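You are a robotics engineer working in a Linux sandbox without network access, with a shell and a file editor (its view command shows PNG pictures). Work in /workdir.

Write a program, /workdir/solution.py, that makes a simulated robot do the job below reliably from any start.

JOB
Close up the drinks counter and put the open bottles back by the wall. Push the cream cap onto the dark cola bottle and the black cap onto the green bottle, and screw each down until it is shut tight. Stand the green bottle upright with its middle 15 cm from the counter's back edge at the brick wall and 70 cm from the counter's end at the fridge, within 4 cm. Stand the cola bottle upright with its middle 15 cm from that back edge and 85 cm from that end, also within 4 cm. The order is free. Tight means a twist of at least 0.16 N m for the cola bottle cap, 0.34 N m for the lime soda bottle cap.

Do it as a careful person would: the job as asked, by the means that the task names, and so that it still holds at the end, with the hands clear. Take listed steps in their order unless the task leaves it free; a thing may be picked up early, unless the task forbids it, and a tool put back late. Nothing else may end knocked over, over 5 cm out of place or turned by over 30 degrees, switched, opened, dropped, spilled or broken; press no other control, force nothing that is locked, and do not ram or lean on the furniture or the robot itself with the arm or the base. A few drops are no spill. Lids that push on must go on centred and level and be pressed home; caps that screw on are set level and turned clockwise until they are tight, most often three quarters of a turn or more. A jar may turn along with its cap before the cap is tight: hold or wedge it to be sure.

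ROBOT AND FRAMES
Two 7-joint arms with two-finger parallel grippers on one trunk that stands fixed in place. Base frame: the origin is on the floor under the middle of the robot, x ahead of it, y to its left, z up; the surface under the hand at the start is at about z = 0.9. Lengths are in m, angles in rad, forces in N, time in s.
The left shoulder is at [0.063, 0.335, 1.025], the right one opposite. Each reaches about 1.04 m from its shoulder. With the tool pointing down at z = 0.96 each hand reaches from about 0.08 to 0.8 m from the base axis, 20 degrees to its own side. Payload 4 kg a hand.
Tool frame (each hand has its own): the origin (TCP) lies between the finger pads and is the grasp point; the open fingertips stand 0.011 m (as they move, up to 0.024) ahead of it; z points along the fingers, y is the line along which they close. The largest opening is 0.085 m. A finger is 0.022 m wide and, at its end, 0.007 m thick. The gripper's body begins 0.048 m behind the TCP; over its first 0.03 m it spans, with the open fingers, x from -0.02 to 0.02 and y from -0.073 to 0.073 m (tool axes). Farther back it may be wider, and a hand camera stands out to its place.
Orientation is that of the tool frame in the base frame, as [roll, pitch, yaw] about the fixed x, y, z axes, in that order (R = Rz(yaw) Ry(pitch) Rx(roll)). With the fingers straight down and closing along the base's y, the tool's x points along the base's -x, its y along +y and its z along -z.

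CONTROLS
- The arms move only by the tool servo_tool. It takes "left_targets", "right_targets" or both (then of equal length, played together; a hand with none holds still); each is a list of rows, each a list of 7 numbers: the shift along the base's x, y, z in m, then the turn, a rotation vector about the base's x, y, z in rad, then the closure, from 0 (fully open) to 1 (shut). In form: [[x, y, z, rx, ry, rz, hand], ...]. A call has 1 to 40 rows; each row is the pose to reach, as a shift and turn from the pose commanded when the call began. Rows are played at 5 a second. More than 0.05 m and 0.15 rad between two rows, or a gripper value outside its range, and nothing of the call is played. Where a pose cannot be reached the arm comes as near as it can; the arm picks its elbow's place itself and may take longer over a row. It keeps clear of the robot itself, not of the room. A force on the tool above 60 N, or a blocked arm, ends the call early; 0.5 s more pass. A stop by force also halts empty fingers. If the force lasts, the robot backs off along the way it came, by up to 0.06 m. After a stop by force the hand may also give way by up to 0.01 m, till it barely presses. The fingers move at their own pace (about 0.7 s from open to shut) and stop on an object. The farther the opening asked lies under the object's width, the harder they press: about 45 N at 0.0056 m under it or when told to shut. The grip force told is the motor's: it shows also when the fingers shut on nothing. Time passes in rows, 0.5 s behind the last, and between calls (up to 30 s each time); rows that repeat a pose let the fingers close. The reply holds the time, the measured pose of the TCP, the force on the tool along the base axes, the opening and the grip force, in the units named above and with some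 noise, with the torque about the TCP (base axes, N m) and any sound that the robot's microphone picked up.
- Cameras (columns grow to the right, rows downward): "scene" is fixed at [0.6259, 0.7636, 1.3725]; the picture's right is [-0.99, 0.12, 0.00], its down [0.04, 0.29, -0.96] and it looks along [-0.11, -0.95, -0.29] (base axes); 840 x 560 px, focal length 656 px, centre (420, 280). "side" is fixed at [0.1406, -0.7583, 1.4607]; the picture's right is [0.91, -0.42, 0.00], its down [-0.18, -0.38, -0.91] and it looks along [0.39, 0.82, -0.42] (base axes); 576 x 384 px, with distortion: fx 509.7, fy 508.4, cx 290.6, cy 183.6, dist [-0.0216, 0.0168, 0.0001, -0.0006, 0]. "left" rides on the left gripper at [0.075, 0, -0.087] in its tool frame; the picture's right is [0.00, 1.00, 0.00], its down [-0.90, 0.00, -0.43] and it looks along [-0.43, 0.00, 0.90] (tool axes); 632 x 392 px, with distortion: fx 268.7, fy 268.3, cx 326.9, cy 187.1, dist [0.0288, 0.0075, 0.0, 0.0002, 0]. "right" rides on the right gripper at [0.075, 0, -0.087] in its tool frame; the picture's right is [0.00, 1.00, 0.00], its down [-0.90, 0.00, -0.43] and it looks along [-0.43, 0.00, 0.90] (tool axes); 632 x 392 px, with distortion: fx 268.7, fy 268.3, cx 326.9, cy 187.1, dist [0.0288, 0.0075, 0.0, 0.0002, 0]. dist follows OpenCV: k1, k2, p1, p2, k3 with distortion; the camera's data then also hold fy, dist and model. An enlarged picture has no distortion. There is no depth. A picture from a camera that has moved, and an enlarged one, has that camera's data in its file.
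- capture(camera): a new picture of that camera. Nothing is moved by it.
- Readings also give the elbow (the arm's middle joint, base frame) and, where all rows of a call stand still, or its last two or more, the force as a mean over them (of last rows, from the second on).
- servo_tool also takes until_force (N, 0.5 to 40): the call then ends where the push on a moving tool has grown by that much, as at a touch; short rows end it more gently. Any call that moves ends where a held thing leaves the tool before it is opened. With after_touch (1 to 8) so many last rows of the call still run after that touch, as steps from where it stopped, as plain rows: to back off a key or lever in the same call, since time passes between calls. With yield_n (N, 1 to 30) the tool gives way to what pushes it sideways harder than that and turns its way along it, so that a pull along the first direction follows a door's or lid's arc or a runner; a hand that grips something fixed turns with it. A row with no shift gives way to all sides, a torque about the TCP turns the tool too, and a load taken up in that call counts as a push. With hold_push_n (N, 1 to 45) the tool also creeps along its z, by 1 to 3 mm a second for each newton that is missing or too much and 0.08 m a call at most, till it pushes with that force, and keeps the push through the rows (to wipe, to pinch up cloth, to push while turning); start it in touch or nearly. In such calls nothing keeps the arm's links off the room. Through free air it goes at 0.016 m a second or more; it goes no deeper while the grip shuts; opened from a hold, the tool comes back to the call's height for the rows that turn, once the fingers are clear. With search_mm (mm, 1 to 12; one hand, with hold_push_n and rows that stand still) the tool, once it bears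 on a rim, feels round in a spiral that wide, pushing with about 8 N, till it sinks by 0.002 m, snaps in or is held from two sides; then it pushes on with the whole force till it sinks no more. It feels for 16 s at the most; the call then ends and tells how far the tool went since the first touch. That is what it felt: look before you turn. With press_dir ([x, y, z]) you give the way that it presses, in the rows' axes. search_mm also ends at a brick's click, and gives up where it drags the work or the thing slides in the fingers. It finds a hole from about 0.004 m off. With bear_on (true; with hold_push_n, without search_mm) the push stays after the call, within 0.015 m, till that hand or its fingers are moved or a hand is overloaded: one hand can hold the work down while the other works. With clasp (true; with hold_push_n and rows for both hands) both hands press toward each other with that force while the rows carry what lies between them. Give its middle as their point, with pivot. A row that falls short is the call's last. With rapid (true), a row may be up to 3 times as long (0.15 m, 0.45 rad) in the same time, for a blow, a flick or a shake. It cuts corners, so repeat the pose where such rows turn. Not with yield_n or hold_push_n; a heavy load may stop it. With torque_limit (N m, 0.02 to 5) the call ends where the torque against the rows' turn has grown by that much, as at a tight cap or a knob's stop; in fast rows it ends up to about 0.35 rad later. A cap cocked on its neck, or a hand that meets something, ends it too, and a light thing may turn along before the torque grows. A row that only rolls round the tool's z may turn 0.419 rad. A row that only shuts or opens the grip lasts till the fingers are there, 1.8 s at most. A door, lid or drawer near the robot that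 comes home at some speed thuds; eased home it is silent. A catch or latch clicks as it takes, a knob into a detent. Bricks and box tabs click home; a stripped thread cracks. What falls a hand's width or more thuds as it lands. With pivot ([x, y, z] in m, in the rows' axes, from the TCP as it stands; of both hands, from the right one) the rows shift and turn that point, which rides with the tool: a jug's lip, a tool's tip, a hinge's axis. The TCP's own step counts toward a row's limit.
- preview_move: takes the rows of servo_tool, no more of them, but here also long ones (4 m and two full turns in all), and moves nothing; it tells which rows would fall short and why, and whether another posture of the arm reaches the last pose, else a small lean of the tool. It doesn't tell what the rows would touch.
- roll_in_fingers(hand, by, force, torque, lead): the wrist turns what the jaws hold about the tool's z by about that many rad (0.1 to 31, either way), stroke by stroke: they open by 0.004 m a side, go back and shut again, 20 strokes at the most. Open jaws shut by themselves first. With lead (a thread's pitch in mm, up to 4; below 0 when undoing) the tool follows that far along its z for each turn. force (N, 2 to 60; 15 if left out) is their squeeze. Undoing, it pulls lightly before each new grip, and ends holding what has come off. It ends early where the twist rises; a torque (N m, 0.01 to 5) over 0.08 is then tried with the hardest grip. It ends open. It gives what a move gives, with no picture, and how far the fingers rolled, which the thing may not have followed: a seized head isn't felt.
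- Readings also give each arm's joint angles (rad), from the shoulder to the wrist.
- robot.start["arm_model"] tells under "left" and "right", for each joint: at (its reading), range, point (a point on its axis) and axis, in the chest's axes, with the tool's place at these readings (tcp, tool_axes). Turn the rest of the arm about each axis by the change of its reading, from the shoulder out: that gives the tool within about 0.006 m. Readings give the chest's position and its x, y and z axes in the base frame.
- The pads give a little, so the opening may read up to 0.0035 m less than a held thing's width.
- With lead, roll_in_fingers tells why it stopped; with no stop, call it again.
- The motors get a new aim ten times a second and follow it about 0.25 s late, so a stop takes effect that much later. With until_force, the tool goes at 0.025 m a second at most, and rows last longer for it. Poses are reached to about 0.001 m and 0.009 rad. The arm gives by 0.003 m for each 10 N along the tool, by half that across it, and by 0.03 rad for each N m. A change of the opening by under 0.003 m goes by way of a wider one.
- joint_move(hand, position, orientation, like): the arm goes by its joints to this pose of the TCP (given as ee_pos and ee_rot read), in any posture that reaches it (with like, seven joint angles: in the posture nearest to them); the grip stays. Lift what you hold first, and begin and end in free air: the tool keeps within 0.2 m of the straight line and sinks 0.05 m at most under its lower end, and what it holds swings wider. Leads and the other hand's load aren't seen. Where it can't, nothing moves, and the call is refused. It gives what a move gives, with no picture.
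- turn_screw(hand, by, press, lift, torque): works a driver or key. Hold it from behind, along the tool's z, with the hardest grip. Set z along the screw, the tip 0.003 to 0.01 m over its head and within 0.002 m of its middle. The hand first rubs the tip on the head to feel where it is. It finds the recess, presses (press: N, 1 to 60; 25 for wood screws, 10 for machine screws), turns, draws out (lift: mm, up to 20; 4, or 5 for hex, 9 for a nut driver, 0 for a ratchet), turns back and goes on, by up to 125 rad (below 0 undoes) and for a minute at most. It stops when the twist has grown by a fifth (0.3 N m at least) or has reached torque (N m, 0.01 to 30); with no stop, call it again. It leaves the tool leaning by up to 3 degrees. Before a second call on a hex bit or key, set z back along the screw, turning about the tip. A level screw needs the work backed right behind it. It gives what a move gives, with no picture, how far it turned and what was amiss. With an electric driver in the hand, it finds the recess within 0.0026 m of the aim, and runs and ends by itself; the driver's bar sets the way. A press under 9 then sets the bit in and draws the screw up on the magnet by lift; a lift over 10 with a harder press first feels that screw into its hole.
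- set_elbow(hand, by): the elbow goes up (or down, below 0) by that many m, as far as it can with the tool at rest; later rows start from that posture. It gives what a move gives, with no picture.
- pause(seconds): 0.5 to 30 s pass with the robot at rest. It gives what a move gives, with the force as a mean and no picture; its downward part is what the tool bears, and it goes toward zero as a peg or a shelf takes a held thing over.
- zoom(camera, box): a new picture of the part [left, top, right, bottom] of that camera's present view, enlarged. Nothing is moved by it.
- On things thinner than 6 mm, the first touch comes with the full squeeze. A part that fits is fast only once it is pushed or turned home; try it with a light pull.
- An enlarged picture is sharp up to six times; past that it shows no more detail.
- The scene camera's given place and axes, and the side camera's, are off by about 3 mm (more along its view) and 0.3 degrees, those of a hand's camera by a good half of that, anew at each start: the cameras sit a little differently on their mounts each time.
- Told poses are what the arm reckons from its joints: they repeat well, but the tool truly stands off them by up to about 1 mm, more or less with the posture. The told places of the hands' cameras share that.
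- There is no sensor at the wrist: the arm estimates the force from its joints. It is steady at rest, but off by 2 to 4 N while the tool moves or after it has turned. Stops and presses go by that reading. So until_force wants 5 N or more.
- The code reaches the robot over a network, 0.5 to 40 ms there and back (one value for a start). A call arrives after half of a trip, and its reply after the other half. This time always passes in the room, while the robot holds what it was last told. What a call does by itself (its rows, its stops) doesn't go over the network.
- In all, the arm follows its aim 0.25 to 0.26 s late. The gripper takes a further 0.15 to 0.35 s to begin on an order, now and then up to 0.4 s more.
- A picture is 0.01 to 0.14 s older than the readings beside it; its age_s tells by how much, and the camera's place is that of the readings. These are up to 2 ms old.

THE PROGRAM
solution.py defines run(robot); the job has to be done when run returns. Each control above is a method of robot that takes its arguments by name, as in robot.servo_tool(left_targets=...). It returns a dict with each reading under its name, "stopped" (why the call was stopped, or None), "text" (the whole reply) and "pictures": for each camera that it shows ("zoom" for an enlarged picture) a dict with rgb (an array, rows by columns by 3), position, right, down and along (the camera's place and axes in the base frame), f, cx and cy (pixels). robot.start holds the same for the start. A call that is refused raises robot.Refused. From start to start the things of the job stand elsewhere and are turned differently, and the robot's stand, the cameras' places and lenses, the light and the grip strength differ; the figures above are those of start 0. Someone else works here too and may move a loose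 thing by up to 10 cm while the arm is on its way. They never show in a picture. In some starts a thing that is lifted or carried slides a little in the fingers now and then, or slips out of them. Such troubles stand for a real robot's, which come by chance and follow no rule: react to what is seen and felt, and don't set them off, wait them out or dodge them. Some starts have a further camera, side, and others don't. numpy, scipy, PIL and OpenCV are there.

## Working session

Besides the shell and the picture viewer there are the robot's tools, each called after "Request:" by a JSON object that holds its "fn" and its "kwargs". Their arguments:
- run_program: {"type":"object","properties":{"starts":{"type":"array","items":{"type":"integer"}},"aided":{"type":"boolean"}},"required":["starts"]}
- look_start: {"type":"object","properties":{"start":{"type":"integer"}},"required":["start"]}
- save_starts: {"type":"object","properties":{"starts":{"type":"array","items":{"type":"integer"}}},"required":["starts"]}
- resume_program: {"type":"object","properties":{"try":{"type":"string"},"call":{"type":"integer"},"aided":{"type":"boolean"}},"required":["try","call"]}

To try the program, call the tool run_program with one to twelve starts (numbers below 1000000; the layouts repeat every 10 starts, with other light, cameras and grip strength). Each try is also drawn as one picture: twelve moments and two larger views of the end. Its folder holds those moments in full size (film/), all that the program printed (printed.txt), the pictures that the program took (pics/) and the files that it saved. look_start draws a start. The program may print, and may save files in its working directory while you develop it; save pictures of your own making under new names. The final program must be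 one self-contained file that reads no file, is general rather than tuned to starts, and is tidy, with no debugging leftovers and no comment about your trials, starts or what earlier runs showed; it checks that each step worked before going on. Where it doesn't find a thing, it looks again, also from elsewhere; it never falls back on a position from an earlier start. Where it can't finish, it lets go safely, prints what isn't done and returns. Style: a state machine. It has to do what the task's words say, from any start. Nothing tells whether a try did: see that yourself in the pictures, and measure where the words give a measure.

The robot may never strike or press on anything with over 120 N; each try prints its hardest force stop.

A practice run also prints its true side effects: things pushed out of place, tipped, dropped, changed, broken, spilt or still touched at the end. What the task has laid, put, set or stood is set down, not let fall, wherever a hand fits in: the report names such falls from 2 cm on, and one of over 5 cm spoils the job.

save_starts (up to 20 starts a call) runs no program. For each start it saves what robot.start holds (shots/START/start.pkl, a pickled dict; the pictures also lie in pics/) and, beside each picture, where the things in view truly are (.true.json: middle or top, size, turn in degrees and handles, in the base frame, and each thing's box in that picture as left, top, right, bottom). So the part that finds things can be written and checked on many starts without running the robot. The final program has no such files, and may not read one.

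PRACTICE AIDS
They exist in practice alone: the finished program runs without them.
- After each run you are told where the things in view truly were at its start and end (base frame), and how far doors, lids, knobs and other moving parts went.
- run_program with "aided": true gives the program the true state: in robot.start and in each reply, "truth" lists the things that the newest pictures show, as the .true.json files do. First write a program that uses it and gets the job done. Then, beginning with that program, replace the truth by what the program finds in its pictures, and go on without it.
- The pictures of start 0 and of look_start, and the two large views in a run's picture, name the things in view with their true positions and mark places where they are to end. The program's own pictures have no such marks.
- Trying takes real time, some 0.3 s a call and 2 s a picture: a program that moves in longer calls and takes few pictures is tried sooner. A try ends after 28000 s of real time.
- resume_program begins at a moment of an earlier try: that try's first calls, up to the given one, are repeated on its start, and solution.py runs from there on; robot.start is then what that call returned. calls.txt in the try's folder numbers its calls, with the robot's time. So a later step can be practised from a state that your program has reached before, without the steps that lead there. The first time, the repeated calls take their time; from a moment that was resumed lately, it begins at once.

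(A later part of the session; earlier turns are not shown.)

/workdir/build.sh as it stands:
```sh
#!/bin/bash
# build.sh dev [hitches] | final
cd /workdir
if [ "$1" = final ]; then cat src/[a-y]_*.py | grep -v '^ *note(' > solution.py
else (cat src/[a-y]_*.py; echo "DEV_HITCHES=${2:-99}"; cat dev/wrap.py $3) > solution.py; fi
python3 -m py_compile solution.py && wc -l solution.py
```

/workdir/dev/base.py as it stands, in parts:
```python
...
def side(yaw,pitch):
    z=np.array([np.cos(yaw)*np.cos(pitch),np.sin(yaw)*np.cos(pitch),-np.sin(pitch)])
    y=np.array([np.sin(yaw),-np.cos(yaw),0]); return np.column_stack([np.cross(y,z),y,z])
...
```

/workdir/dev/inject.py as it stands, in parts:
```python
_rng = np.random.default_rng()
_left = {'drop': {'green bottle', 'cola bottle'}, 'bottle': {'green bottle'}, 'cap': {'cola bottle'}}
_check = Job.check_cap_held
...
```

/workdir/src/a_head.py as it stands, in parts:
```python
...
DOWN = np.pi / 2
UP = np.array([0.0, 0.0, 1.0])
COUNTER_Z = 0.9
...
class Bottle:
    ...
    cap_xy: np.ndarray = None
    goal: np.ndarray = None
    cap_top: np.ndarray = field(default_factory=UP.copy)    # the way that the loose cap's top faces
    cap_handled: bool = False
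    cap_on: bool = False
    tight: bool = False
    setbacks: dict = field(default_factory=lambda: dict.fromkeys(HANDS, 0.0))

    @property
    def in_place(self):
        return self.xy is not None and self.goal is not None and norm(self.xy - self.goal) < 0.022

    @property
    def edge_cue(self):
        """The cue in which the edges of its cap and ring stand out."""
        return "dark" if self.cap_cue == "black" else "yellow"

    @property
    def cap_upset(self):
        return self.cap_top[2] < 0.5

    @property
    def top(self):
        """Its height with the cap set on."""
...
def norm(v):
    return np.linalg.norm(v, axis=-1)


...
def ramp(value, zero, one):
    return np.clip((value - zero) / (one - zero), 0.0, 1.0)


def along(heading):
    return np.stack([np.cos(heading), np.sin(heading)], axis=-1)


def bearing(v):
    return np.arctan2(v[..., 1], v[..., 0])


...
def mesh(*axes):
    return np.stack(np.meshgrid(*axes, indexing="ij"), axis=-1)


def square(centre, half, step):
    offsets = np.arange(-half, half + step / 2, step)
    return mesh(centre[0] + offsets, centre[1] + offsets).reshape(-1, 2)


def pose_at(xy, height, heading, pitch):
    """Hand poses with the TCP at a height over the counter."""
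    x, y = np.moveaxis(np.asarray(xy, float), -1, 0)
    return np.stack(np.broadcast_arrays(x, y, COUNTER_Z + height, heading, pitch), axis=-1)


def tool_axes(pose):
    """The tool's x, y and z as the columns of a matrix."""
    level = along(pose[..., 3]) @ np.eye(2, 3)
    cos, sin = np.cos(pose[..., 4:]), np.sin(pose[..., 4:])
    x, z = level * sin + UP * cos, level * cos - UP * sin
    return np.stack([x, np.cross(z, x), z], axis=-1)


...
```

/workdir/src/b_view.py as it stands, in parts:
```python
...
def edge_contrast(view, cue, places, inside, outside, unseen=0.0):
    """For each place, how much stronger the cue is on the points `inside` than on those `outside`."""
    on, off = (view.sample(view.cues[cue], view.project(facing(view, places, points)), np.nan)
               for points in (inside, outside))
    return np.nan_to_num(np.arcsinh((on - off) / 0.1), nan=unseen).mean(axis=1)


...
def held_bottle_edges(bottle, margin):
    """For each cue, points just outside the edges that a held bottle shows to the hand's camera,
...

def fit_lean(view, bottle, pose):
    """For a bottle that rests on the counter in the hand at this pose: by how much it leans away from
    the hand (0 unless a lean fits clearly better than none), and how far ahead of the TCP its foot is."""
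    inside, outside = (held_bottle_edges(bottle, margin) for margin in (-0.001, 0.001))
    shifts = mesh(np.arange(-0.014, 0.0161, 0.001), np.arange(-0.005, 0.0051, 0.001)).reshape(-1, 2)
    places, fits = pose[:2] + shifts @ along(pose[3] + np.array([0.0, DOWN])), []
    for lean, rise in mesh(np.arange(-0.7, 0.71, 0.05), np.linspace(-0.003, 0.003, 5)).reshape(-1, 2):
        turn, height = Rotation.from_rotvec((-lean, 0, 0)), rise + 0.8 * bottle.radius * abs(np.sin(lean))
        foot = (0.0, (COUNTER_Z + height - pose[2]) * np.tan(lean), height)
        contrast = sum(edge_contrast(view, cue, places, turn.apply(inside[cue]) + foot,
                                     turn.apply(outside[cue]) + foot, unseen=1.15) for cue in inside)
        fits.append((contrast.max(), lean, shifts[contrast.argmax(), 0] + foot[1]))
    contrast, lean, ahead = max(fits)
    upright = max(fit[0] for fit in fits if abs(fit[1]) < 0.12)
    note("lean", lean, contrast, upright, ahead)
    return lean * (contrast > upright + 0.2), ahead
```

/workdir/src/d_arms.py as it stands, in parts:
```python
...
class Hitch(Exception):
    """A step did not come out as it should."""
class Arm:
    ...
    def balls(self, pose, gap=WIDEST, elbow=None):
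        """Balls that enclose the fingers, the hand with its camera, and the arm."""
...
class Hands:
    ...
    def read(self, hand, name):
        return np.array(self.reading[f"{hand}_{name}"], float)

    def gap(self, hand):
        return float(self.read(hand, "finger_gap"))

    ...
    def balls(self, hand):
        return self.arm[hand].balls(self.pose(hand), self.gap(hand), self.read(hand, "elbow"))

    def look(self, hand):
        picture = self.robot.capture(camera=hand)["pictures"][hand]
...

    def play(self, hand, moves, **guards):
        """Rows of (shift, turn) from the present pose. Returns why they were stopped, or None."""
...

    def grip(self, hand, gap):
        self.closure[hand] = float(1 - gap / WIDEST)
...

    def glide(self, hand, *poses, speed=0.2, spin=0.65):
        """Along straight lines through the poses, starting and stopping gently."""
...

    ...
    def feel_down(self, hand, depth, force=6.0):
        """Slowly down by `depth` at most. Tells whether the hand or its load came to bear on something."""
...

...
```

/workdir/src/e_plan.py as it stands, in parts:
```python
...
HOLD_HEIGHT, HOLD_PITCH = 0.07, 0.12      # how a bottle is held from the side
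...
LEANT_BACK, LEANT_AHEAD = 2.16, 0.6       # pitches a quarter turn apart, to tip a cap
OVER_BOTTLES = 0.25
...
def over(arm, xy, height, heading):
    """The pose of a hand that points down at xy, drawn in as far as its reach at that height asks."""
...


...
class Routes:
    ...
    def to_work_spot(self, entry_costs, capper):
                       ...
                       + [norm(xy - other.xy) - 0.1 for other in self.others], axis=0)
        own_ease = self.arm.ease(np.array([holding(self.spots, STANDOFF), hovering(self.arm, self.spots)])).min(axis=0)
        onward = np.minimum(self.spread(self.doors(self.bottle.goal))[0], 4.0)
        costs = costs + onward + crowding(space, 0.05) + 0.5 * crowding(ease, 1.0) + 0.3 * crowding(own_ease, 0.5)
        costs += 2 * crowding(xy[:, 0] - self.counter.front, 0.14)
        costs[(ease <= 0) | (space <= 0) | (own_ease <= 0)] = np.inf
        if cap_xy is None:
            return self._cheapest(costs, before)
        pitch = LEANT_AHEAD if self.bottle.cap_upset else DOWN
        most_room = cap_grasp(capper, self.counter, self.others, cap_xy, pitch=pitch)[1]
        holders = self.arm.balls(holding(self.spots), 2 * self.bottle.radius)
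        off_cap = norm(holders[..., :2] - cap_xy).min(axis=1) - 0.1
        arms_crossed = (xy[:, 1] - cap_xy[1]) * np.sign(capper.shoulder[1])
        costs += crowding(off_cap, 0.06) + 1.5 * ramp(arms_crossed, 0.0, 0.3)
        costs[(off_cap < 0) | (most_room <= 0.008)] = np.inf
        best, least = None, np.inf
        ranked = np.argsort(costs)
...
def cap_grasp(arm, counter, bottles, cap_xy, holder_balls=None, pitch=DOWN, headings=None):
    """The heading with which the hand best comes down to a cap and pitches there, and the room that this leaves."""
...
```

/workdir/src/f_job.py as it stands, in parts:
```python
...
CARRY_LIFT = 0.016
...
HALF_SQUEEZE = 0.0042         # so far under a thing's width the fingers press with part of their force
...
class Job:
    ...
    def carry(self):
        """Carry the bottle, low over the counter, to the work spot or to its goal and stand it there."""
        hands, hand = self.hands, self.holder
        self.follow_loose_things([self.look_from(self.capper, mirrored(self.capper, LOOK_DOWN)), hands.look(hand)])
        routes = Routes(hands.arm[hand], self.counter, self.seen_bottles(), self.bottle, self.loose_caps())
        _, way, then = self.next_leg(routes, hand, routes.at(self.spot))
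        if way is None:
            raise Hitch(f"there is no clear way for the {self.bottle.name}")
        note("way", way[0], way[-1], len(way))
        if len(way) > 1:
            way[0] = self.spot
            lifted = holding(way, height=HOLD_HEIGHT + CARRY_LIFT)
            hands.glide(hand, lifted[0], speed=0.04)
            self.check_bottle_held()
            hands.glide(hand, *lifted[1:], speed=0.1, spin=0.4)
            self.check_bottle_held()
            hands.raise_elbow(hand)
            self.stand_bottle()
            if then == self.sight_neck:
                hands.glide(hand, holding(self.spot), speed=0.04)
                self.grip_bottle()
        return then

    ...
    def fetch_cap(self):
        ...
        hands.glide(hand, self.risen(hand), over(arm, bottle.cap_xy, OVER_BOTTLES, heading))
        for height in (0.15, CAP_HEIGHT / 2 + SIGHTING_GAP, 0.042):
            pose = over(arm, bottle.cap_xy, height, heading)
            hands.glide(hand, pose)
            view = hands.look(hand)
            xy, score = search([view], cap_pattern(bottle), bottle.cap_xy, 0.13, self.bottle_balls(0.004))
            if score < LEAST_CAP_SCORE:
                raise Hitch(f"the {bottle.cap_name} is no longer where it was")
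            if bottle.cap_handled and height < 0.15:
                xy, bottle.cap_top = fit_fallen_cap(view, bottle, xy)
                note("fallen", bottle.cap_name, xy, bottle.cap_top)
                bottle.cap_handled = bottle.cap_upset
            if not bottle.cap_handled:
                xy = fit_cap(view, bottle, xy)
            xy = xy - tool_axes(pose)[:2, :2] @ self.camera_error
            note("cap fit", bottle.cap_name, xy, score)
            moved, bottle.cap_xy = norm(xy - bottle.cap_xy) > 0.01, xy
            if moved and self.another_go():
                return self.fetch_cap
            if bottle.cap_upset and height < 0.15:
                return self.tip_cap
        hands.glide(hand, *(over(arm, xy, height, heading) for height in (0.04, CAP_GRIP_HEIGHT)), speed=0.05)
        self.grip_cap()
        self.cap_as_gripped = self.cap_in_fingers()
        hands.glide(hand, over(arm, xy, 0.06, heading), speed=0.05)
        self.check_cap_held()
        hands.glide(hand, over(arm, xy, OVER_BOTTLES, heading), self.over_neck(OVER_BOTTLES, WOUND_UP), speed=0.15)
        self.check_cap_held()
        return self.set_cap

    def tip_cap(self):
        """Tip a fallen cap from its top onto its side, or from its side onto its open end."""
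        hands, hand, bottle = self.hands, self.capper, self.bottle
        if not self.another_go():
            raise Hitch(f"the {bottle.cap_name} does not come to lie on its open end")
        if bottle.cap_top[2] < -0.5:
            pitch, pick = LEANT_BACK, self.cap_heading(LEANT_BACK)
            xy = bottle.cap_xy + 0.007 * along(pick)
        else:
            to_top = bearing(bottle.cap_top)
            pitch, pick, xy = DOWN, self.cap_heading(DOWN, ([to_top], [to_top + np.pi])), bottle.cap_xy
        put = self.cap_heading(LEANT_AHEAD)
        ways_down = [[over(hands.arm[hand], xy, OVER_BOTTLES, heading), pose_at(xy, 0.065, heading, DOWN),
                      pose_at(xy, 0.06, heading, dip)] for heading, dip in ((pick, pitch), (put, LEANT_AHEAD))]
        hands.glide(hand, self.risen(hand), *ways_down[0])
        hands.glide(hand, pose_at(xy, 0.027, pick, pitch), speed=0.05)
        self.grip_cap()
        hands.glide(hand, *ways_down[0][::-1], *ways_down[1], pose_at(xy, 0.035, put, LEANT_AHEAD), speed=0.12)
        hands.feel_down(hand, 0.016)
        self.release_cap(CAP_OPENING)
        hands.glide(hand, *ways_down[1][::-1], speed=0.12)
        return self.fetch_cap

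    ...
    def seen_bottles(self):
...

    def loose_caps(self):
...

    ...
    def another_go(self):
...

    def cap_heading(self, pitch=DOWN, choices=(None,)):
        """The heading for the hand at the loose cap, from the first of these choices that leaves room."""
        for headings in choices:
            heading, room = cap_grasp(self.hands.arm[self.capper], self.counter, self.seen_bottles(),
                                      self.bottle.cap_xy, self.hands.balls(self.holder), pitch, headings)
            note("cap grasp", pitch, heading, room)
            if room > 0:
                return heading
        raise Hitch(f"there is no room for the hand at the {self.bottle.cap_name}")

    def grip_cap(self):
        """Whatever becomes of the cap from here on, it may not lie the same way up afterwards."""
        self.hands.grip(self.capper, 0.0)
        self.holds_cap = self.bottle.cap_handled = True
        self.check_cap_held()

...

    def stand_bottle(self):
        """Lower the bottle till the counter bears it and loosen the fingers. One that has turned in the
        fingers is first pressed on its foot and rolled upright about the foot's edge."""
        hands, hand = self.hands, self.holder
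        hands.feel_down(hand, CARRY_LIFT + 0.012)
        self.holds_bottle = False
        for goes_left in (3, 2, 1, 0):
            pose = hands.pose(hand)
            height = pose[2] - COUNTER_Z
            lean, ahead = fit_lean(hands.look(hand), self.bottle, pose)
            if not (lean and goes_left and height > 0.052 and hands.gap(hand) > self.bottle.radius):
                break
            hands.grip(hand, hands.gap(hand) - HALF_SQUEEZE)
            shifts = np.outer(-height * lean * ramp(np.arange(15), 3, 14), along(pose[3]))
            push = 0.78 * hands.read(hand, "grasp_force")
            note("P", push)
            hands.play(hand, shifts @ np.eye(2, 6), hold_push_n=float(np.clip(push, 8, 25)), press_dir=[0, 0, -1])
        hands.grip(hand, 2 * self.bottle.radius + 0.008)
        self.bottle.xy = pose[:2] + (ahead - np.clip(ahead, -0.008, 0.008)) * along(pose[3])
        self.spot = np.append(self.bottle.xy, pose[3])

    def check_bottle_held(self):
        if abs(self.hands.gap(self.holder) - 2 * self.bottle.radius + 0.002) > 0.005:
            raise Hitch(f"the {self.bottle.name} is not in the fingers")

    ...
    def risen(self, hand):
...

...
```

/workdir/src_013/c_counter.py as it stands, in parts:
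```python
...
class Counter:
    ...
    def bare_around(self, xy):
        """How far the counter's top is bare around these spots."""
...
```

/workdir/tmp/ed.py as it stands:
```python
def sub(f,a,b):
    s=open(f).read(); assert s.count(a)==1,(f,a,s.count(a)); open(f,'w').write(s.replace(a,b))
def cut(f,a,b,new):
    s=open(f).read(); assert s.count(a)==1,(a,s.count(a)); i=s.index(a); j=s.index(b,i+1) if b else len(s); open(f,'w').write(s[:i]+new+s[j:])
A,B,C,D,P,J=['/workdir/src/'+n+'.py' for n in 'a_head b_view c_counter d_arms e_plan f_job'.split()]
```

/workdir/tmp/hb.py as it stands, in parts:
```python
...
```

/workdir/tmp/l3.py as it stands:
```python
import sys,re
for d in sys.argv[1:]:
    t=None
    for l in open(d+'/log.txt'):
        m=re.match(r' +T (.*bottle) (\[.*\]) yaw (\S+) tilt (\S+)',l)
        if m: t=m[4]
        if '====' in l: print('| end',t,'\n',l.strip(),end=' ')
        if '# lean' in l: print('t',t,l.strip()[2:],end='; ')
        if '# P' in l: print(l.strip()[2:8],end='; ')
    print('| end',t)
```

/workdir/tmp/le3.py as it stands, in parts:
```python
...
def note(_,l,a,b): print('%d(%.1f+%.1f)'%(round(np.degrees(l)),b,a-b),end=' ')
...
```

```bash
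cd /workdir; cat > tmp/cp.sh <<'E'
grep -E "T $2 bottle cap|# (INJECT|fallen|cap grasp|option)|PRINT|grip_cap/grip|release_cap/grip" $1/log.txt | sed 's/ F\[.*gap/ gap/; s/ el .*//; s/T .* cap//; s/^ *//; s/ yaw \S*//; s/ t=\S*//' | cut -c1-110 | awk '/^\[/{p=$0;next}{if(p)print p; p=""; print}' | tr '\n' ';' | sed 's/# fallen/\n fallen/g; s/PRINT/\nPRINT/g' ; echo
E
bash tmp/cp.sh runs/039_start20 "lime soda" | cut -c1-420 | head -8; echo; bash tmp/cp.sh runs/039_start24 cola | cut -c1-520 | head -16; echo; grep -B7 -A8 "REFUSED" runs/039_start21/log.txt | cut -c1-130
```

```text
[0.41, -0.27, 0.907] tilt 0;# option green bottle left 0.7477;# option green bottle right inf;# option cola bottle left 3.5423;# option cola bottle right 2.1814;# INJECT bottle [0.0152 0.0159];
PRINT take_bottle: the green bottle is no longer where it was;# option green bottle left 0.7464;# option green bottle right inf;# option cola bottle left 3.5423;# option cola bottle right 2.1805;# cap grasp 1.5708 2.7871 0.058;81 fetch_cap/fetch_cap/grip_cap/grip R [0.4089, -0.2694, 0.9255] gap 0.0312 38.5N;[0.41, -0.27, 0.942] tilt 0;# INJECT drop 1.0 0.09753242769642535;[0.253, -0.224, 0.907] tilt 180;PRIN is not i
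 fallen black cap [ 0.2496 -0.2212] [ 0.  0. -1.] ERRmm [-3.4  2.8];# cap grasp 2.16 -0.4688 0.0451;# cap grasp 0.6 3.1312 0.0;PRIN;# option green bottle left 3.5924;# option green bottle right 3.4819;# option cola bottle left 3.3584;# option cola bottle right 3.2538;# INJECT cap [-0.0653  0.0056];# cap grasp 1.5708 1.8991 0.082;# cap grasp 1.5708 -2.8126 0.0464;214 fetch_cap/fetch_cap/grip_cap/grip L [0.4099, 0.0895
 fallen cream cap [0.3365 0.0619] [0. 0. 1.] ERRmm [ 2.5 -0.1];277 fetch_cap/fetch_cap/grip_cap/grip L [0.3336, 0.0611, 0.9249] gap 0.0317 38.7N;285 set_cap/release_cap/grip L [0.5542, 0.1311, 1.0912] gap 0.0372 0.0N;# option green bottle left 3.1683;# option green bottle right 3.1737;# option green bottle left inf;# option green bottle right inf;
PRINT plan: no safe way to a bottle was found;# option green bottle left inf;# option green bottle right inf;
PRINT plan: no safe way to a bottle was found;# option green bottle left inf;# option green bottle right inf;
PRINT plan: no safe way to a bottle was found;PRIN is not tight on the green bottle.;
PRINT Not done: the green bottle was not seen standing at its place by the wall.;

[0.41, 0.2, 0.907] tilt 0;# option green bottle left 3.4218;# option green bottle right 3.1434;# option cola bottle left 3.5925;# option cola bottle right 0.6758;# INJECT cap [0.0407 0.02  ];# cap grasp 1.5708 2.3118 0.0895;# cap grasp 1.5708 2.2301 0.0825;59 fetch_cap/fetch_cap/grip_cap/grip L [0.4096, 0.2002, 0.925] gap 0.0315 23.7N;[0.411, 0.2, 0.943] tilt 1;# INJECT drop 0.0 0.08572983715642;[0.376, 0.173, 0.907] tilt 180;PRIN is not in the fingers;# option green bottle left 2.6792;# option green bottle right 3
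 fallen cream cap [0.3756 0.174 ] [ 0.  0. -1.] ERRmm [-0.4  1. ];# cap grasp 2.16 1.7226 0.0845;# cap grasp 0.6 0.5226 0.0379;128 tip_cap/grip_cap/grip L [0.3746, 0.1804, 0.9276] gap 0.0315 23.9N;[0.392, 0.189, 0.916] tilt 91;132 tip_cap/release_cap/grip L [0.3748, 0.179, 0.9237] gap 0.0564 0.0N;[0.393, 0.188, 0.916] tilt 90;# cap grasp 1.5708 2.1226 0.0845;# cap grasp 1.5708 2.1831 0.0915;
 fallen cream cap [0.3923 0.1891] [-0.849  -0.5283  0.    ] ERRmm [-0.7  1.1];# cap grasp 1.5708 -2.585 0.0756;# cap grasp 0.6 0.5812 0.0424;145 tip_cap/grip_cap/grip L [0.3934, 0.1881, 0.9281] gap 0.0313 23.3N;[0.399, 0.193, 0.917] tilt 146;149 tip_cap/release_cap/grip L [0.3913, 0.1876, 0.9223] gap 0.0559 0.1N;[0.393, 0.189, 0.907] tilt 180;# cap grasp 1.5708 2.1812 0.0932;
 fallen cream cap [0.3928 0.1897] [ 0.  0. -1.] ERRmm [-0.2  0.7];# cap grasp 2.16 1.7831 0.0935;# cap grasp 0.6 0.5831 0.0428;158 tip_cap/grip_cap/grip L [0.3911, 0.195, 0.9271] gap 0.0313 24.3N;[0.408, 0.205, 0.916] tilt 90;162 tip_cap/release_cap/grip L [0.3917, 0.1945, 0.9227] gap 0.0564 0.1N;[0.407, 0.206, 0.916] tilt 90;# cap grasp 1.5708 2.1831 0.0935;# cap grasp 1.5708 2.2424 0.1;
 fallen cream cap [0.4068 0.2067] [-0.8189 -0.5739  0.    ] ERRmm [-0.2  0.7];# cap grasp 1.5708 -2.5303 0.0933;# cap grasp 0.6 0.6409 0.0554;175 tip_cap/grip_cap/grip L [0.4077, 0.2052, 0.9266] gap 0.0313 23.8N;[0.414, 0.21, 0.916] tilt 146;179 tip_cap/release_cap/grip L [0.4073, 0.2052, 0.9225] gap 0.0564 0.0N;[0.412, 0.209, 0.907] tilt 180;# cap grasp 1.5708 2.2409 0.1;
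 fallen cream cap [0.4115 0.2103] [ 0.  0. -1.] ERRmm [-0.5  1.3];# cap grasp 2.16 2.2545 0.0552;# cap grasp 0.6 0.6545 0.0586;188 tip_cap/grip_cap/grip L [0.4078, 0.2146, 0.9276] gap 0.0313 23.5N;[0.423, 0.227, 0.916] tilt 91;192 tip_cap/release_cap/grip L [0.4074, 0.2146, 0.9229] gap 0.0564 0.1N;[0.426, 0.223, 0.916] tilt 90;# cap grasp 1.5708 2.2545 0.1;# cap grasp 1.5708 2.3039 0.1;
 fallen cream cap [0.4249 0.2238] [-0.7749 -0.6321  0.    ] ERRmm [-1.1  0.8];PRIN does not come to lie on its open end;# option green bottle left 1.7483;# option green bottle right 3.2765;# option cola bottle left 3.5303;# option cola bottle right 0.5833;# cap grasp 1.5708 2.3056 0.1;
 fallen cream cap [0.4249 0.224 ] [-0.7668 -0.6419  0.    ] ERRmm [-1.1  1. ];# cap grasp 1.5708 -2.4446 0.1;# cap grasp 0.6 0.6999 0.0646;259 tip_cap/grip_cap/grip L [0.4261, 0.2223, 0.9272] gap 0.0315 23.9N;[0.432, 0.228, 0.916] tilt 145;263 tip_cap/release_cap/grip L [0.4252, 0.2219, 0.9225] gap 0.0564 0.1N;[0.43, 0.226, 0.907] tilt 180;# cap grasp 1.5708 2.2999 0.1;
 fallen cream cap [0.4299 0.2273] [ 0.  0. -1.] ERRmm [-0.1  1.3];# cap grasp 2.16 2.312 0.0743;# cap grasp 0.6 0.712 0.064;272 tip_cap/grip_cap/grip L [0.4257, 0.2311, 0.9269] gap 0.0315 24.1N;[0.439, 0.243, 0.916] tilt 90;276 tip_cap/release_cap/grip L [0.4247, 0.2307, 0.9226] gap 0.0568 0.1N;[0.442, 0.24, 0.916] tilt 90;# cap grasp 1.5708 2.312 0.1;# cap grasp 1.5708 2.3558 0.0797;
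 fallen cream cap [0.4411 0.2408] [-0.7303 -0.6832  0.    ] ERRmm [-0.9  0.8];# cap grasp 1.5708 -2.3895 0.0959;# cap grasp 0.6 0.7534 0.0473;289 tip_cap/grip_cap/grip L [0.4411, 0.2393, 0.9274] gap 0.0315 23.6N;[0.447, 0.245, 0.916] tilt 146;293 tip_cap/release_cap/grip L [0.4416, 0.2393, 0.9222] gap 0.0564 0.1N;[0.441, 0.242, 0.907] tilt 180;# cap grasp 1.5708 2.3534 0.0823;
 fallen cream cap [0.4412 0.2432] [ 0.  0. -1.] ERRmm [0.2 1.2];# cap grasp 2.16 2.3594 0.0796;# cap grasp 0.6 -1.2406 0.0561;302 tip_cap/grip_cap/grip L [0.436, 0.2468, 0.9275] gap 0.0308 23.5N;[0.443, 0.228, 0.916] tilt 90;306 tip_cap/release_cap/grip L [0.4369, 0.2465, 0.9232] gap 0.0559 0.1N;[0.44, 0.227, 0.916] tilt 90;# cap grasp 1.5708 2.3594 0.0803;# cap grasp 1.5708 2.316 0.0949;
 fallen cream cap [0.4397 0.2287] [ 0.2666 -0.9638  0.    ] ERRmm [-0.3  1.7];# cap grasp 1.5708 -1.301 0.08;# cap grasp 0.6 0.7225 0.0577;320 tip_cap/grip_cap/grip L [0.4403, 0.2274, 0.9281] gap 0.032 23.3N;[0.447, 0.234, 0.916] tilt 34;324 tip_cap/release_cap/grip L [0.4397, 0.2269, 0.9222] gap 0.0559 0.1N;[0.447, 0.234, 0.907] tilt 0;# cap grasp 1.5708 2.3225 0.0933;# cap grasp 1.5708 2.3443 0.0828;
 fallen cream cap [0.4462 0.235 ] [0. 0. 1.] ERRmm [-0.8  1. ];337 fetch_cap/fetch_cap/grip_cap/grip L [0.446, 0.2338, 0.9251] gap 0.0313 23.4N;[0.422, 0.016, 1.074] tilt 0;345 set_cap/release_cap/grip L [0.4219, 0.0171, 1.0916] gap 0.0373 0.1N;[0.899, -0.018, 1.071] tilt 0;# option green bottle left 1.4295;# option green bottle right 3.1428;# INJECT bottle [ 0.0248 -0.0586];
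PRINT take_bottle: the green bottle is no longer where it was;# option green bottle left 1.6793;# option green bottle right 3.1436;# cap grasp 1.5708 3.0636 0.0588;455 fetch_cap/fetch_cap/grip_cap/grip R [0.4102, -0.1611, 0.9245] gap 0.0313 24.3N;# INJECT drop 1.0 0.052852668512448825;PRIN is not in the fingers;# option green bottle left 0.9605;# option green bottle right 1.9951;# cap grasp 1.5708 3.4503 0.1;
 fallen black cap [ 0.2496 -0.1257] [ 0.  0. -1.] ERRmm [ 1.6 -1.7];# cap grasp 2.16 2.247 0.068;# cap grasp 0.6 2.247 0.0614;517 tip_cap/grip_cap/grip R [0.244, -0.1189, 0.9265] gap 0.0315 23.6N;520 tip_cap/release_cap/grip R [0.2441, -0.1189, 0.9224] gap 0.0564 0.0N;# cap grasp 1.5708 3.447 0.1;# cap grasp 1.5708 3.5329 0.1;
 fallen black cap [ 0.2242 -0.1151] [-0.5462  0.8376  0.    ] ERRmm [ 2.2 -2.1];# cap grasp 1.5708 2.1486 0.0898;# cap grasp 0.6 2.343 0.0558;532 tip_cap/grip_cap/grip R [0.2231, -0.1141, 0.9263] gap 0.0324 23.6N;535 tip_cap/release_cap/grip R [0.2231, -0.1134, 0.9221] gap 0.0559 0.1N;# cap grasp 1.5708 3.543 0.1;

      # lean 0.0 2.5735 2.5735 0.002
62 t=157.1 carry/stand_bottle/grip L [0.5762, 0.0061, 0.9702] F[-0.4, 1.3, 0.8] M[-0.11, -0.19, -0.16] gap 0.0617 0.1N el [ 0.23 -
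      T lime soda bottle [0.577, 0.006, 0.998] yaw 103.0 tilt 0
63 t=161.0 let_go/swing R [0.1995, -0.5601, 1.2401] F[1.4, 0.0, -4.1] M[-0.02, 0.5, -0.07] gap 0.0851 0.1N el [ 0.04 -0.31  1.44]
64 t=162.4 let_go/grip L [0.5758, 0.006, 0.9705] F[-1.6, 0.3, -2.1] M[0.32, -0.34, -0.22] gap 0.0851 0.1N el [ 0.23 -0.    1.22]
65 t=164.1 let_go/glide/_follow L [0.5322, -0.0347, 0.9706] F[0.1, 1.0, 0.1] M[0.06, 0.05, -0.22] gap 0.0851 0.0N el [ 0.21 -0.02 
66 t=166.2 let_go/glide/_follow L [0.5323, -0.0343, 1.2001] F[-1.2, -0.9, 0.0] M[-0.05, -0.15, -0.24] gap 0.0851 0.1N el [0.18 0.0
67 let_go/swing REFUSED it found no way there; nothing moved
      PRINT let_go: joint_move was refused: it found no way there; nothing moved
68 t=167.0 let_go/swing R [0.1996, -0.5601, 1.2402] F[0.4, -0.2, -3.6] M[-0.29, 0.43, 0.07] gap 0.0851 0.2N el [ 0.04 -0.31  1.44]
69 t=167.9 let_go/grip L [0.5323, -0.0345, 1.1997] F[-0.9, -0.4, -0.2] M[0.03, -0.24, -0.22] gap 0.0851 0.1N el [0.18 0.04 1.3 ]
70 t=174.4 let_go/swing L [0.6598, 0.2606, 1.2503] F[0.0, 0.5, 0.3] M[0.15, -0.11, -0.1] gap 0.0851 0.0N el [0.1  0.33 1.44]
71 t=175.3 survey/grip L [0.66, 0.2601, 1.2499] F[-0.6, 0.1, 0.0] M[0.09, -0.13, -0.06] gap 0.0851 0.0N el [0.1  0.33 1.44]
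72 t=179.2 survey/look_from/swing L [0.5596, 0.1604, 1.2307] F[0.9, 1.1, 0.5] M[0.09, 0.18, -0.35] gap 0.0851 0.1N el [0.02 0.35 1
73 t=None survey/look_from/look
      view 22
```

```bash
cd /workdir; python3 - <<'E'
exec(open('/workdir/tmp/ed.py').read())
sub(A,'''    @property
    def cap_upset(self):
        return self.cap_top[2] < 0.5
''','''    @property
    def cap_on_side(self):
        return abs(self.cap_top[2]) < 0.5

    @property
    def cap_overturned(self):
        return self.cap_top[2] < -0.5
''')
sub(P,"pitch = LEANT_AHEAD if self.bottle.cap_upset else DOWN","pitch = LEANT_BACK if self.bottle.cap_overturned else DOWN")
sub(J,"bottle.cap_handled = bottle.cap_upset","bottle.cap_handled = bottle.cap_on_side or bottle.cap_overturned")
sub(J,'''            if bottle.cap_upset and height < 0.15:
                return self.tip_cap
''','''            if bottle.cap_handled and height < 0.15:
                ends_hidden = abs(bottle.cap_top @ tool_axes(pose)[:, 1]) > 0.75
                return self.fetch_cap if ends_hidden and self.another_go() else self.tip_cap
''')
cut(J,"        if bottle.cap_top[2] < -0.5:","        hands.feel_down(hand, 0.016)",'''        pitch = LEANT_BACK if bottle.cap_overturned else DOWN
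        heading = self.cap_heading(pitch)
        pick = pose_at(bottle.cap_xy + 0.007 * bottle.cap_overturned * along(heading), 0.027, heading, pitch)
        put = self.roomy_pose(0.035, LEANT_AHEAD)
        ways_down = [[over(hands.arm[hand], pose[:2], OVER_BOTTLES, pose[3]), pose_at(pose[:2], 0.065, pose[3], DOWN),
                      pose_at(pose[:2], 0.06, *pose[3:])] for pose in (pick, put)]
        hands.glide(hand, self.risen(hand), *ways_down[0])
        hands.glide(hand, pick, speed=0.05)
        self.grip_cap()
        bottle.cap_xy, bottle.cap_top = put[:2], UP
        hands.glide(hand, *ways_down[0][::-1], *ways_down[1], put, speed=0.12)
''')
cut(J,"    def cap_heading(","    def grip_cap(",'''    def grasp_at(self, xy, pitch, headings=None):
        return cap_grasp(self.hands.arm[self.capper], self.counter, self.seen_bottles(), xy,
                         self.hands.balls(self.holder), pitch, headings)

    def cap_heading(self, pitch=DOWN):
        """A heading that leaves the hand room at the loose cap; along its axis if it lies on its side."""
        to_top = bearing(self.bottle.cap_top)
        for headings in ([to_top], [to_top + np.pi]) if self.bottle.cap_on_side else (None,):
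            heading, room = self.grasp_at(self.bottle.cap_xy, pitch, headings)
            note("cap grasp", pitch, heading, room)
            if room > 0:
                return heading
        raise Hitch(f"there is no room for the hand at the {self.bottle.cap_name}")

    def roomy_pose(self, height, pitch):
        """A pose over bare counter near the loose cap that leaves the hand most room."""
        other_caps, options = [xy for xy in self.loose_caps() if xy is not self.bottle.cap_xy], []
        for xy in square(self.bottle.cap_xy, 0.15, 0.05):
            heading, room = self.grasp_at(xy, pitch)
            room = min(room, 0.05, self.counter.bare_around(xy[None])[0] - 0.05, *(norm(xy - c) - 0.09 for c in other_caps))
            options.append((room - 0.02 * norm(xy - self.bottle.cap_xy), pose_at(xy, height, heading, pitch)))
        room, pose = max(options, key=lambda option: option[0])
        note("roomy", room, pose)
        if room <= 0:
            raise Hitch(f"there is no room to tip the {self.bottle.cap_name}")
        return pose

''')
E
grep -n "cap_upset" src/*.py; sed -n '/def tip_cap/,/def set_cap/p' src/f_job.py; grep -h "# twist" runs/031_*/log.txt runs/039_*/log.txt | awk '{printf "%s ", $3}'; echo; python3 tmp/l3.py runs/039* | cut -c1-600;  python3 tmp/hb.py runs/039_* | cut -c1-400
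```

```text
    def tip_cap(self):
        """Tip a fallen cap from its top onto its side, or from its side onto its open end."""
        hands, hand, bottle = self.hands, self.capper, self.bottle
        if not self.another_go():
            raise Hitch(f"the {bottle.cap_name} does not come to lie on its open end")
        pitch = LEANT_BACK if bottle.cap_overturned else DOWN
        heading = self.cap_heading(pitch)
        pick = pose_at(bottle.cap_xy + 0.007 * bottle.cap_overturned * along(heading), 0.027, heading, pitch)
        put = self.roomy_pose(0.035, LEANT_AHEAD)
        ways_down = [[over(hands.arm[hand], pose[:2], OVER_BOTTLES, pose[3]), pose_at(pose[:2], 0.065, pose[3], DOWN),
                      pose_at(pose[:2], 0.06, *pose[3:])] for pose in (pick, put)]
        hands.glide(hand, self.risen(hand), *ways_down[0])
        hands.glide(hand, pick, speed=0.05)
        self.grip_cap()
        bottle.cap_xy, bottle.cap_top = put[:2], UP
        hands.glide(hand, *ways_down[0][::-1], *ways_down[1], put, speed=0.12)
        hands.feel_down(hand, 0.016)
        self.release_cap(CAP_OPENING)
        hands.glide(hand, *ways_down[1][::-1], speed=0.12)
        return self.fetch_cap

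    def set_cap(self):
1.045 0.685 0.49 0.895 0.705 0.48 0.575 0.51 0.71 0.525 0.49 0.61 0.605 0.54 0.7 0.86 0.485 0.815 0.345 0.48 0.845 0.545 0.695 0.72 0.7 0.415 0.905 0.955 0.865 0.405 0.655 0.865 0.4 0.715 0.545 
t 0 lean 0.0 2.4357 2.4357 -0.0; t 0 lean 0.0 2.5065 2.5065 0.001; t 1 lean -0.05 2.4302 2.4302 0.0074; t 0 lean 0.0 2.5165 2.5165 0.002; t 0 lean 0.0 2.7534 2.7534 -0.002; t 0 lean 0.0 2.8496 2.8496 -0.003; t 2 lean 0.05 3.2633 3.2633 -0.0099; t 0 lean 0.0 2.4885 2.4885 0.001; | end 0
t 0 lean 0.0 2.5735 2.5735 0.002; t 0 lean 0.0 2.6395 2.6395 -0.006; t 0 lean 0.0 2.7619 2.7619 -0.006; t 0 lean 0.0 2.607 2.607 -0.004; t 0 lean 0.0 2.5991 2.5991 -0.0; t 0 lean 0.0 2.6087 2.6087 -0.0; t 0 lean 0.0 2.5791 2.5791 0.001; t 0 lean 0.0 2.5817 2.5817 -0.0; t 0 lean 0.0 2.4373 2.4373 0.001; | end 0
t 0 lean -0.2 2.6239 2.6062 0.027; t 0 lean -0.15 2.4737 2.4151 0.0005; t 0 lean 0.0 2.5223 2.5223 0.002; t 0 lean 0.0 2.536 2.536 0.003; t 0 lean -0.05 2.3553 2.3553 -0.0027; t 0 lean -0.05 2.2938 2.2938 -0.0017; t 0 lean 0.0 2.3466 2.3466 -0.004; t 0 lean 0.0 2.363 2.363 -0.004; t 1 lean -0.1 2.3475 2.3475 0.0059; | end 0
t 1 lean 0.0 2.9673 2.9673 -0.0; t 0 lean 0.0 2.7792 2.7792 -0.0; t 0 lean 0.0 2.8863 2.8863 -0.002; t 0 lean 0.0 2.7964 2.7964 -0.002; t 1 lean 0.0 2.52 2.52 -0.0; t 1 lean 0.0 2.4487 2.4487 -0.0; t 0 lean 0.0 2.6239 2.6239 0.001; t 0 lean 0.0 2.4723 2.4723 0.001; | end 0
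t 0 lean 0.0 2.6069 2.6069 0.005; t 0 lean 0.0 2.494 2.494 0.008; t 0 lean 0.1 2.7175 2.7175 -0.017; t 0 lean 0.0 3.0416 3.0416 0.003; t 0 lean 0.0 2.8516 2.8516 -0.006; t 2 lean 0.1 3.2157 3.2157 -0.0166; | end 0
t 0 lean 0.0 2.3953 2.3953 -0.0; t 0 lean 0.0 2.4457 2.4457 0.001; t 1 lean -0.05 2.4055 2.4055 0.0084; t 0 lean 0.0 2.6436 2.6436 0.002; t 0 lean 0.0 2.7355 2.7355 0.001; t 0 lean 0.0 2.5968 2.5968 -0.0; t 0 lean 0.0 3.0121 3.0121 -0.001; | end 0
039_start20 59l:z16 d1,1 t1 | 60l:z16 d1,0 t1 | 129l:z16 d0,0 t1 | 130l:z16 d1,-1 t1 | 188c:z15 d4,0 t0 | 189c:z15 d5,-1 t0 | 307c:z16 d4,-1 t0 | 308c:z16 d5,-6 t2 | 349l:z16 d2,0 t1 | 350l:z16 d3,0 t0
039_start21 58l:z16 d0,0 t0 | 59l:z15 d1,-0 t0 | 101c:z16 d3,-1 t0 | 102c:z16 d3,0 t0 | 219c:z16 d1,1 t1 | 220c:z16 d1,-1 t0 | 259l:z16 d0,-1 t0 | 260l:z16 d1,-1 t0 | 327l:z16 d2,-0 t1 | 328l:z16 d3,-1 t0 | 367l:z16 d1,-1 t1 | 368l:z16 d0,-1 t0 | 420l:z16 d1,1 t0 | 421l:z15 d1,-0 t0
039_start23 34c:z15 d4,-1 t1 | 35c:z17 d4,-0 t0 | 152c:z16 d4,-0 t0 | 153c:z15 d4,0 t0 | 216l:z15 d2,-0 t0 | 217l:z17 d2,-1 t0 | 256l:z17 d7,0 t0 | 257l:z16 d7,-1 t0 | 326l:z16 d7,0 t0 | 327l:z16 d6,1 t0 | 368l:z16 d6,1 t0 | 369l:z16 d5,-0 t0 | 447l:z16 d6,0 t0 | 448l:z16 d6,-2 t1
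039_start24 34c:z16 d4,-0 t0 | 35c:z16 d4,1 t1 | 107c:z16 d2,1 t0 | 108c:z16 d2,1 t0 | 367c:z16 d2,1 t1 | 368c:z16 d3,1 t1 | 433l:z15 d3,-0 t0 | 434l:z16 d3,-0 t1 | 575l:z16 d2,0 t0 | 576l:z17 d2,0 t1
039_start26 169l:z16 d3,0 t1 | 170l:z16 d2,0 t0 | 209c:z16 d2,-1 t0 | 210c:z16 d3,-0 t1 | 282c:z16 d2,1 t0 | 283c:z16 d1,0 t0 | 334c:z16 d1,1 t0 | 335c:z17 d2,-4 t2
039_start28 33l:z15 d1,-0 t0 | 34l:z17 d1,0 t0 | 148l:z16 d2,-1 t0 | 149l:z17 d2,-1 t1 | 188c:z16 d2,-0 t1 | 189c:z15 d2,-0 t0 | 262c:z17 d1,-0 t0 | 263c:z15 d0,0 t0 | 314c:z16 d1,1 t0 | 315c:z17 d2,1 t1
```

```bash
cd /workdir; python3 - <<'E'
exec(open('/workdir/tmp/ed.py').read())
cut(B,"def fit_lean(",None,'''def fit_lean(view, bottle, pose):
    """By how much a bottle that rests on the counter leans away from the hand that holds it at this pose;
    0 unless a lean fits clearly better than none."""
    inside, outside = (held_bottle_edges(bottle, margin) for margin in (-0.001, 0.001))
    shifts = mesh(np.arange(-0.014, 0.0161, 0.001), np.arange(-0.005, 0.0051, 0.001)).reshape(-1, 2)
    places, fits = pose[:2] + shifts @ along(pose[3] + np.array([0.0, DOWN])), []
    for lean, rise in mesh(np.arange(-0.7, 0.71, 0.05), np.linspace(-0.003, 0.003, 5)).reshape(-1, 2):
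        turn, height = Rotation.from_rotvec((-lean, 0, 0)), rise + 0.8 * bottle.radius * abs(np.sin(lean))
        foot = (0.0, (COUNTER_Z + height - pose[2]) * np.tan(lean), height)
        contrast = sum(edge_contrast(view, cue, places, turn.apply(inside[cue]) + foot,
                                     turn.apply(outside[cue]) + foot, unseen=1.15) for cue in inside)
        fits.append((contrast.max(), lean))
    (contrast, lean), (upright, _) = max(fits), max(fit for fit in fits if abs(fit[1]) < 0.12)
    note("lean", lean, contrast, upright)
    return lean if contrast > upright + 0.2 else 0.0

''')
cut(J,"    def stand_bottle(","    def check_bottle_held(",'''    def stand_bottle(self):
        """Lower the bottle till the counter bears it and loosen the fingers. One that leans is first pressed
        on its foot and rolled upright about the foot's edge. Tells whether it had kept its place in the fingers."""
        hands, hand = self.hands, self.holder
        hands.feel_down(hand, CARRY_LIFT + 0.012)
        self.holds_bottle = False
        kept_place = hands.pose(hand)[2] < COUNTER_Z + HOLD_HEIGHT + 0.01
        for goes_left in (3, 2, 1, 0):
            pose = hands.pose(hand)
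            self.spot, self.bottle.xy, height = pose[[0, 1, 3]], pose[:2], pose[2] - COUNTER_Z
            can_roll = goes_left and height > 0.052 and hands.gap(hand) > self.bottle.radius
            lean = can_roll and fit_lean(hands.look(hand), self.bottle, pose)
            if not lean:
                break
            hands.grip(hand, hands.gap(hand) - HALF_SQUEEZE)
            shifts = np.outer(-height * lean * ramp(np.arange(15), 3, 14), along(pose[3]))
            push = float(np.clip(0.78 * hands.read(hand, "grasp_force"), 8, 25))
            note("P", push)
            hands.play(hand, shifts @ np.eye(2, 6), hold_push_n=push, press_dir=[0, 0, -1])
            kept_place = False
        hands.grip(hand, 2 * self.bottle.radius + 0.008)
        return kept_place

''')
sub(J,'''            self.stand_bottle()
            if then == self.sight_neck:''','''            if not self.stand_bottle():
                return self.let_go
            if then == self.sight_neck:''')
sub(J,'''            room = min(room, 0.05, self.counter.bare_around(xy[None])[0] - 0.05, *(norm(xy - c) - 0.09 for c in other_caps))
''','''            bare = min([self.counter.bare_around(xy[None])[0]] + [norm(xy - other) - 0.04 for other in other_caps])
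            room = min(room, bare - 0.05, 0.05)
''')
E
sed -i "s/'bottle': {'green bottle'}, 'cap': {'cola bottle'}/'bottle': {'cola bottle'}, 'cap': {'green bottle'}/" dev/inject.py; ./build.sh dev 8 "dev/inject.py"
```

```text
1575 solution.py
```

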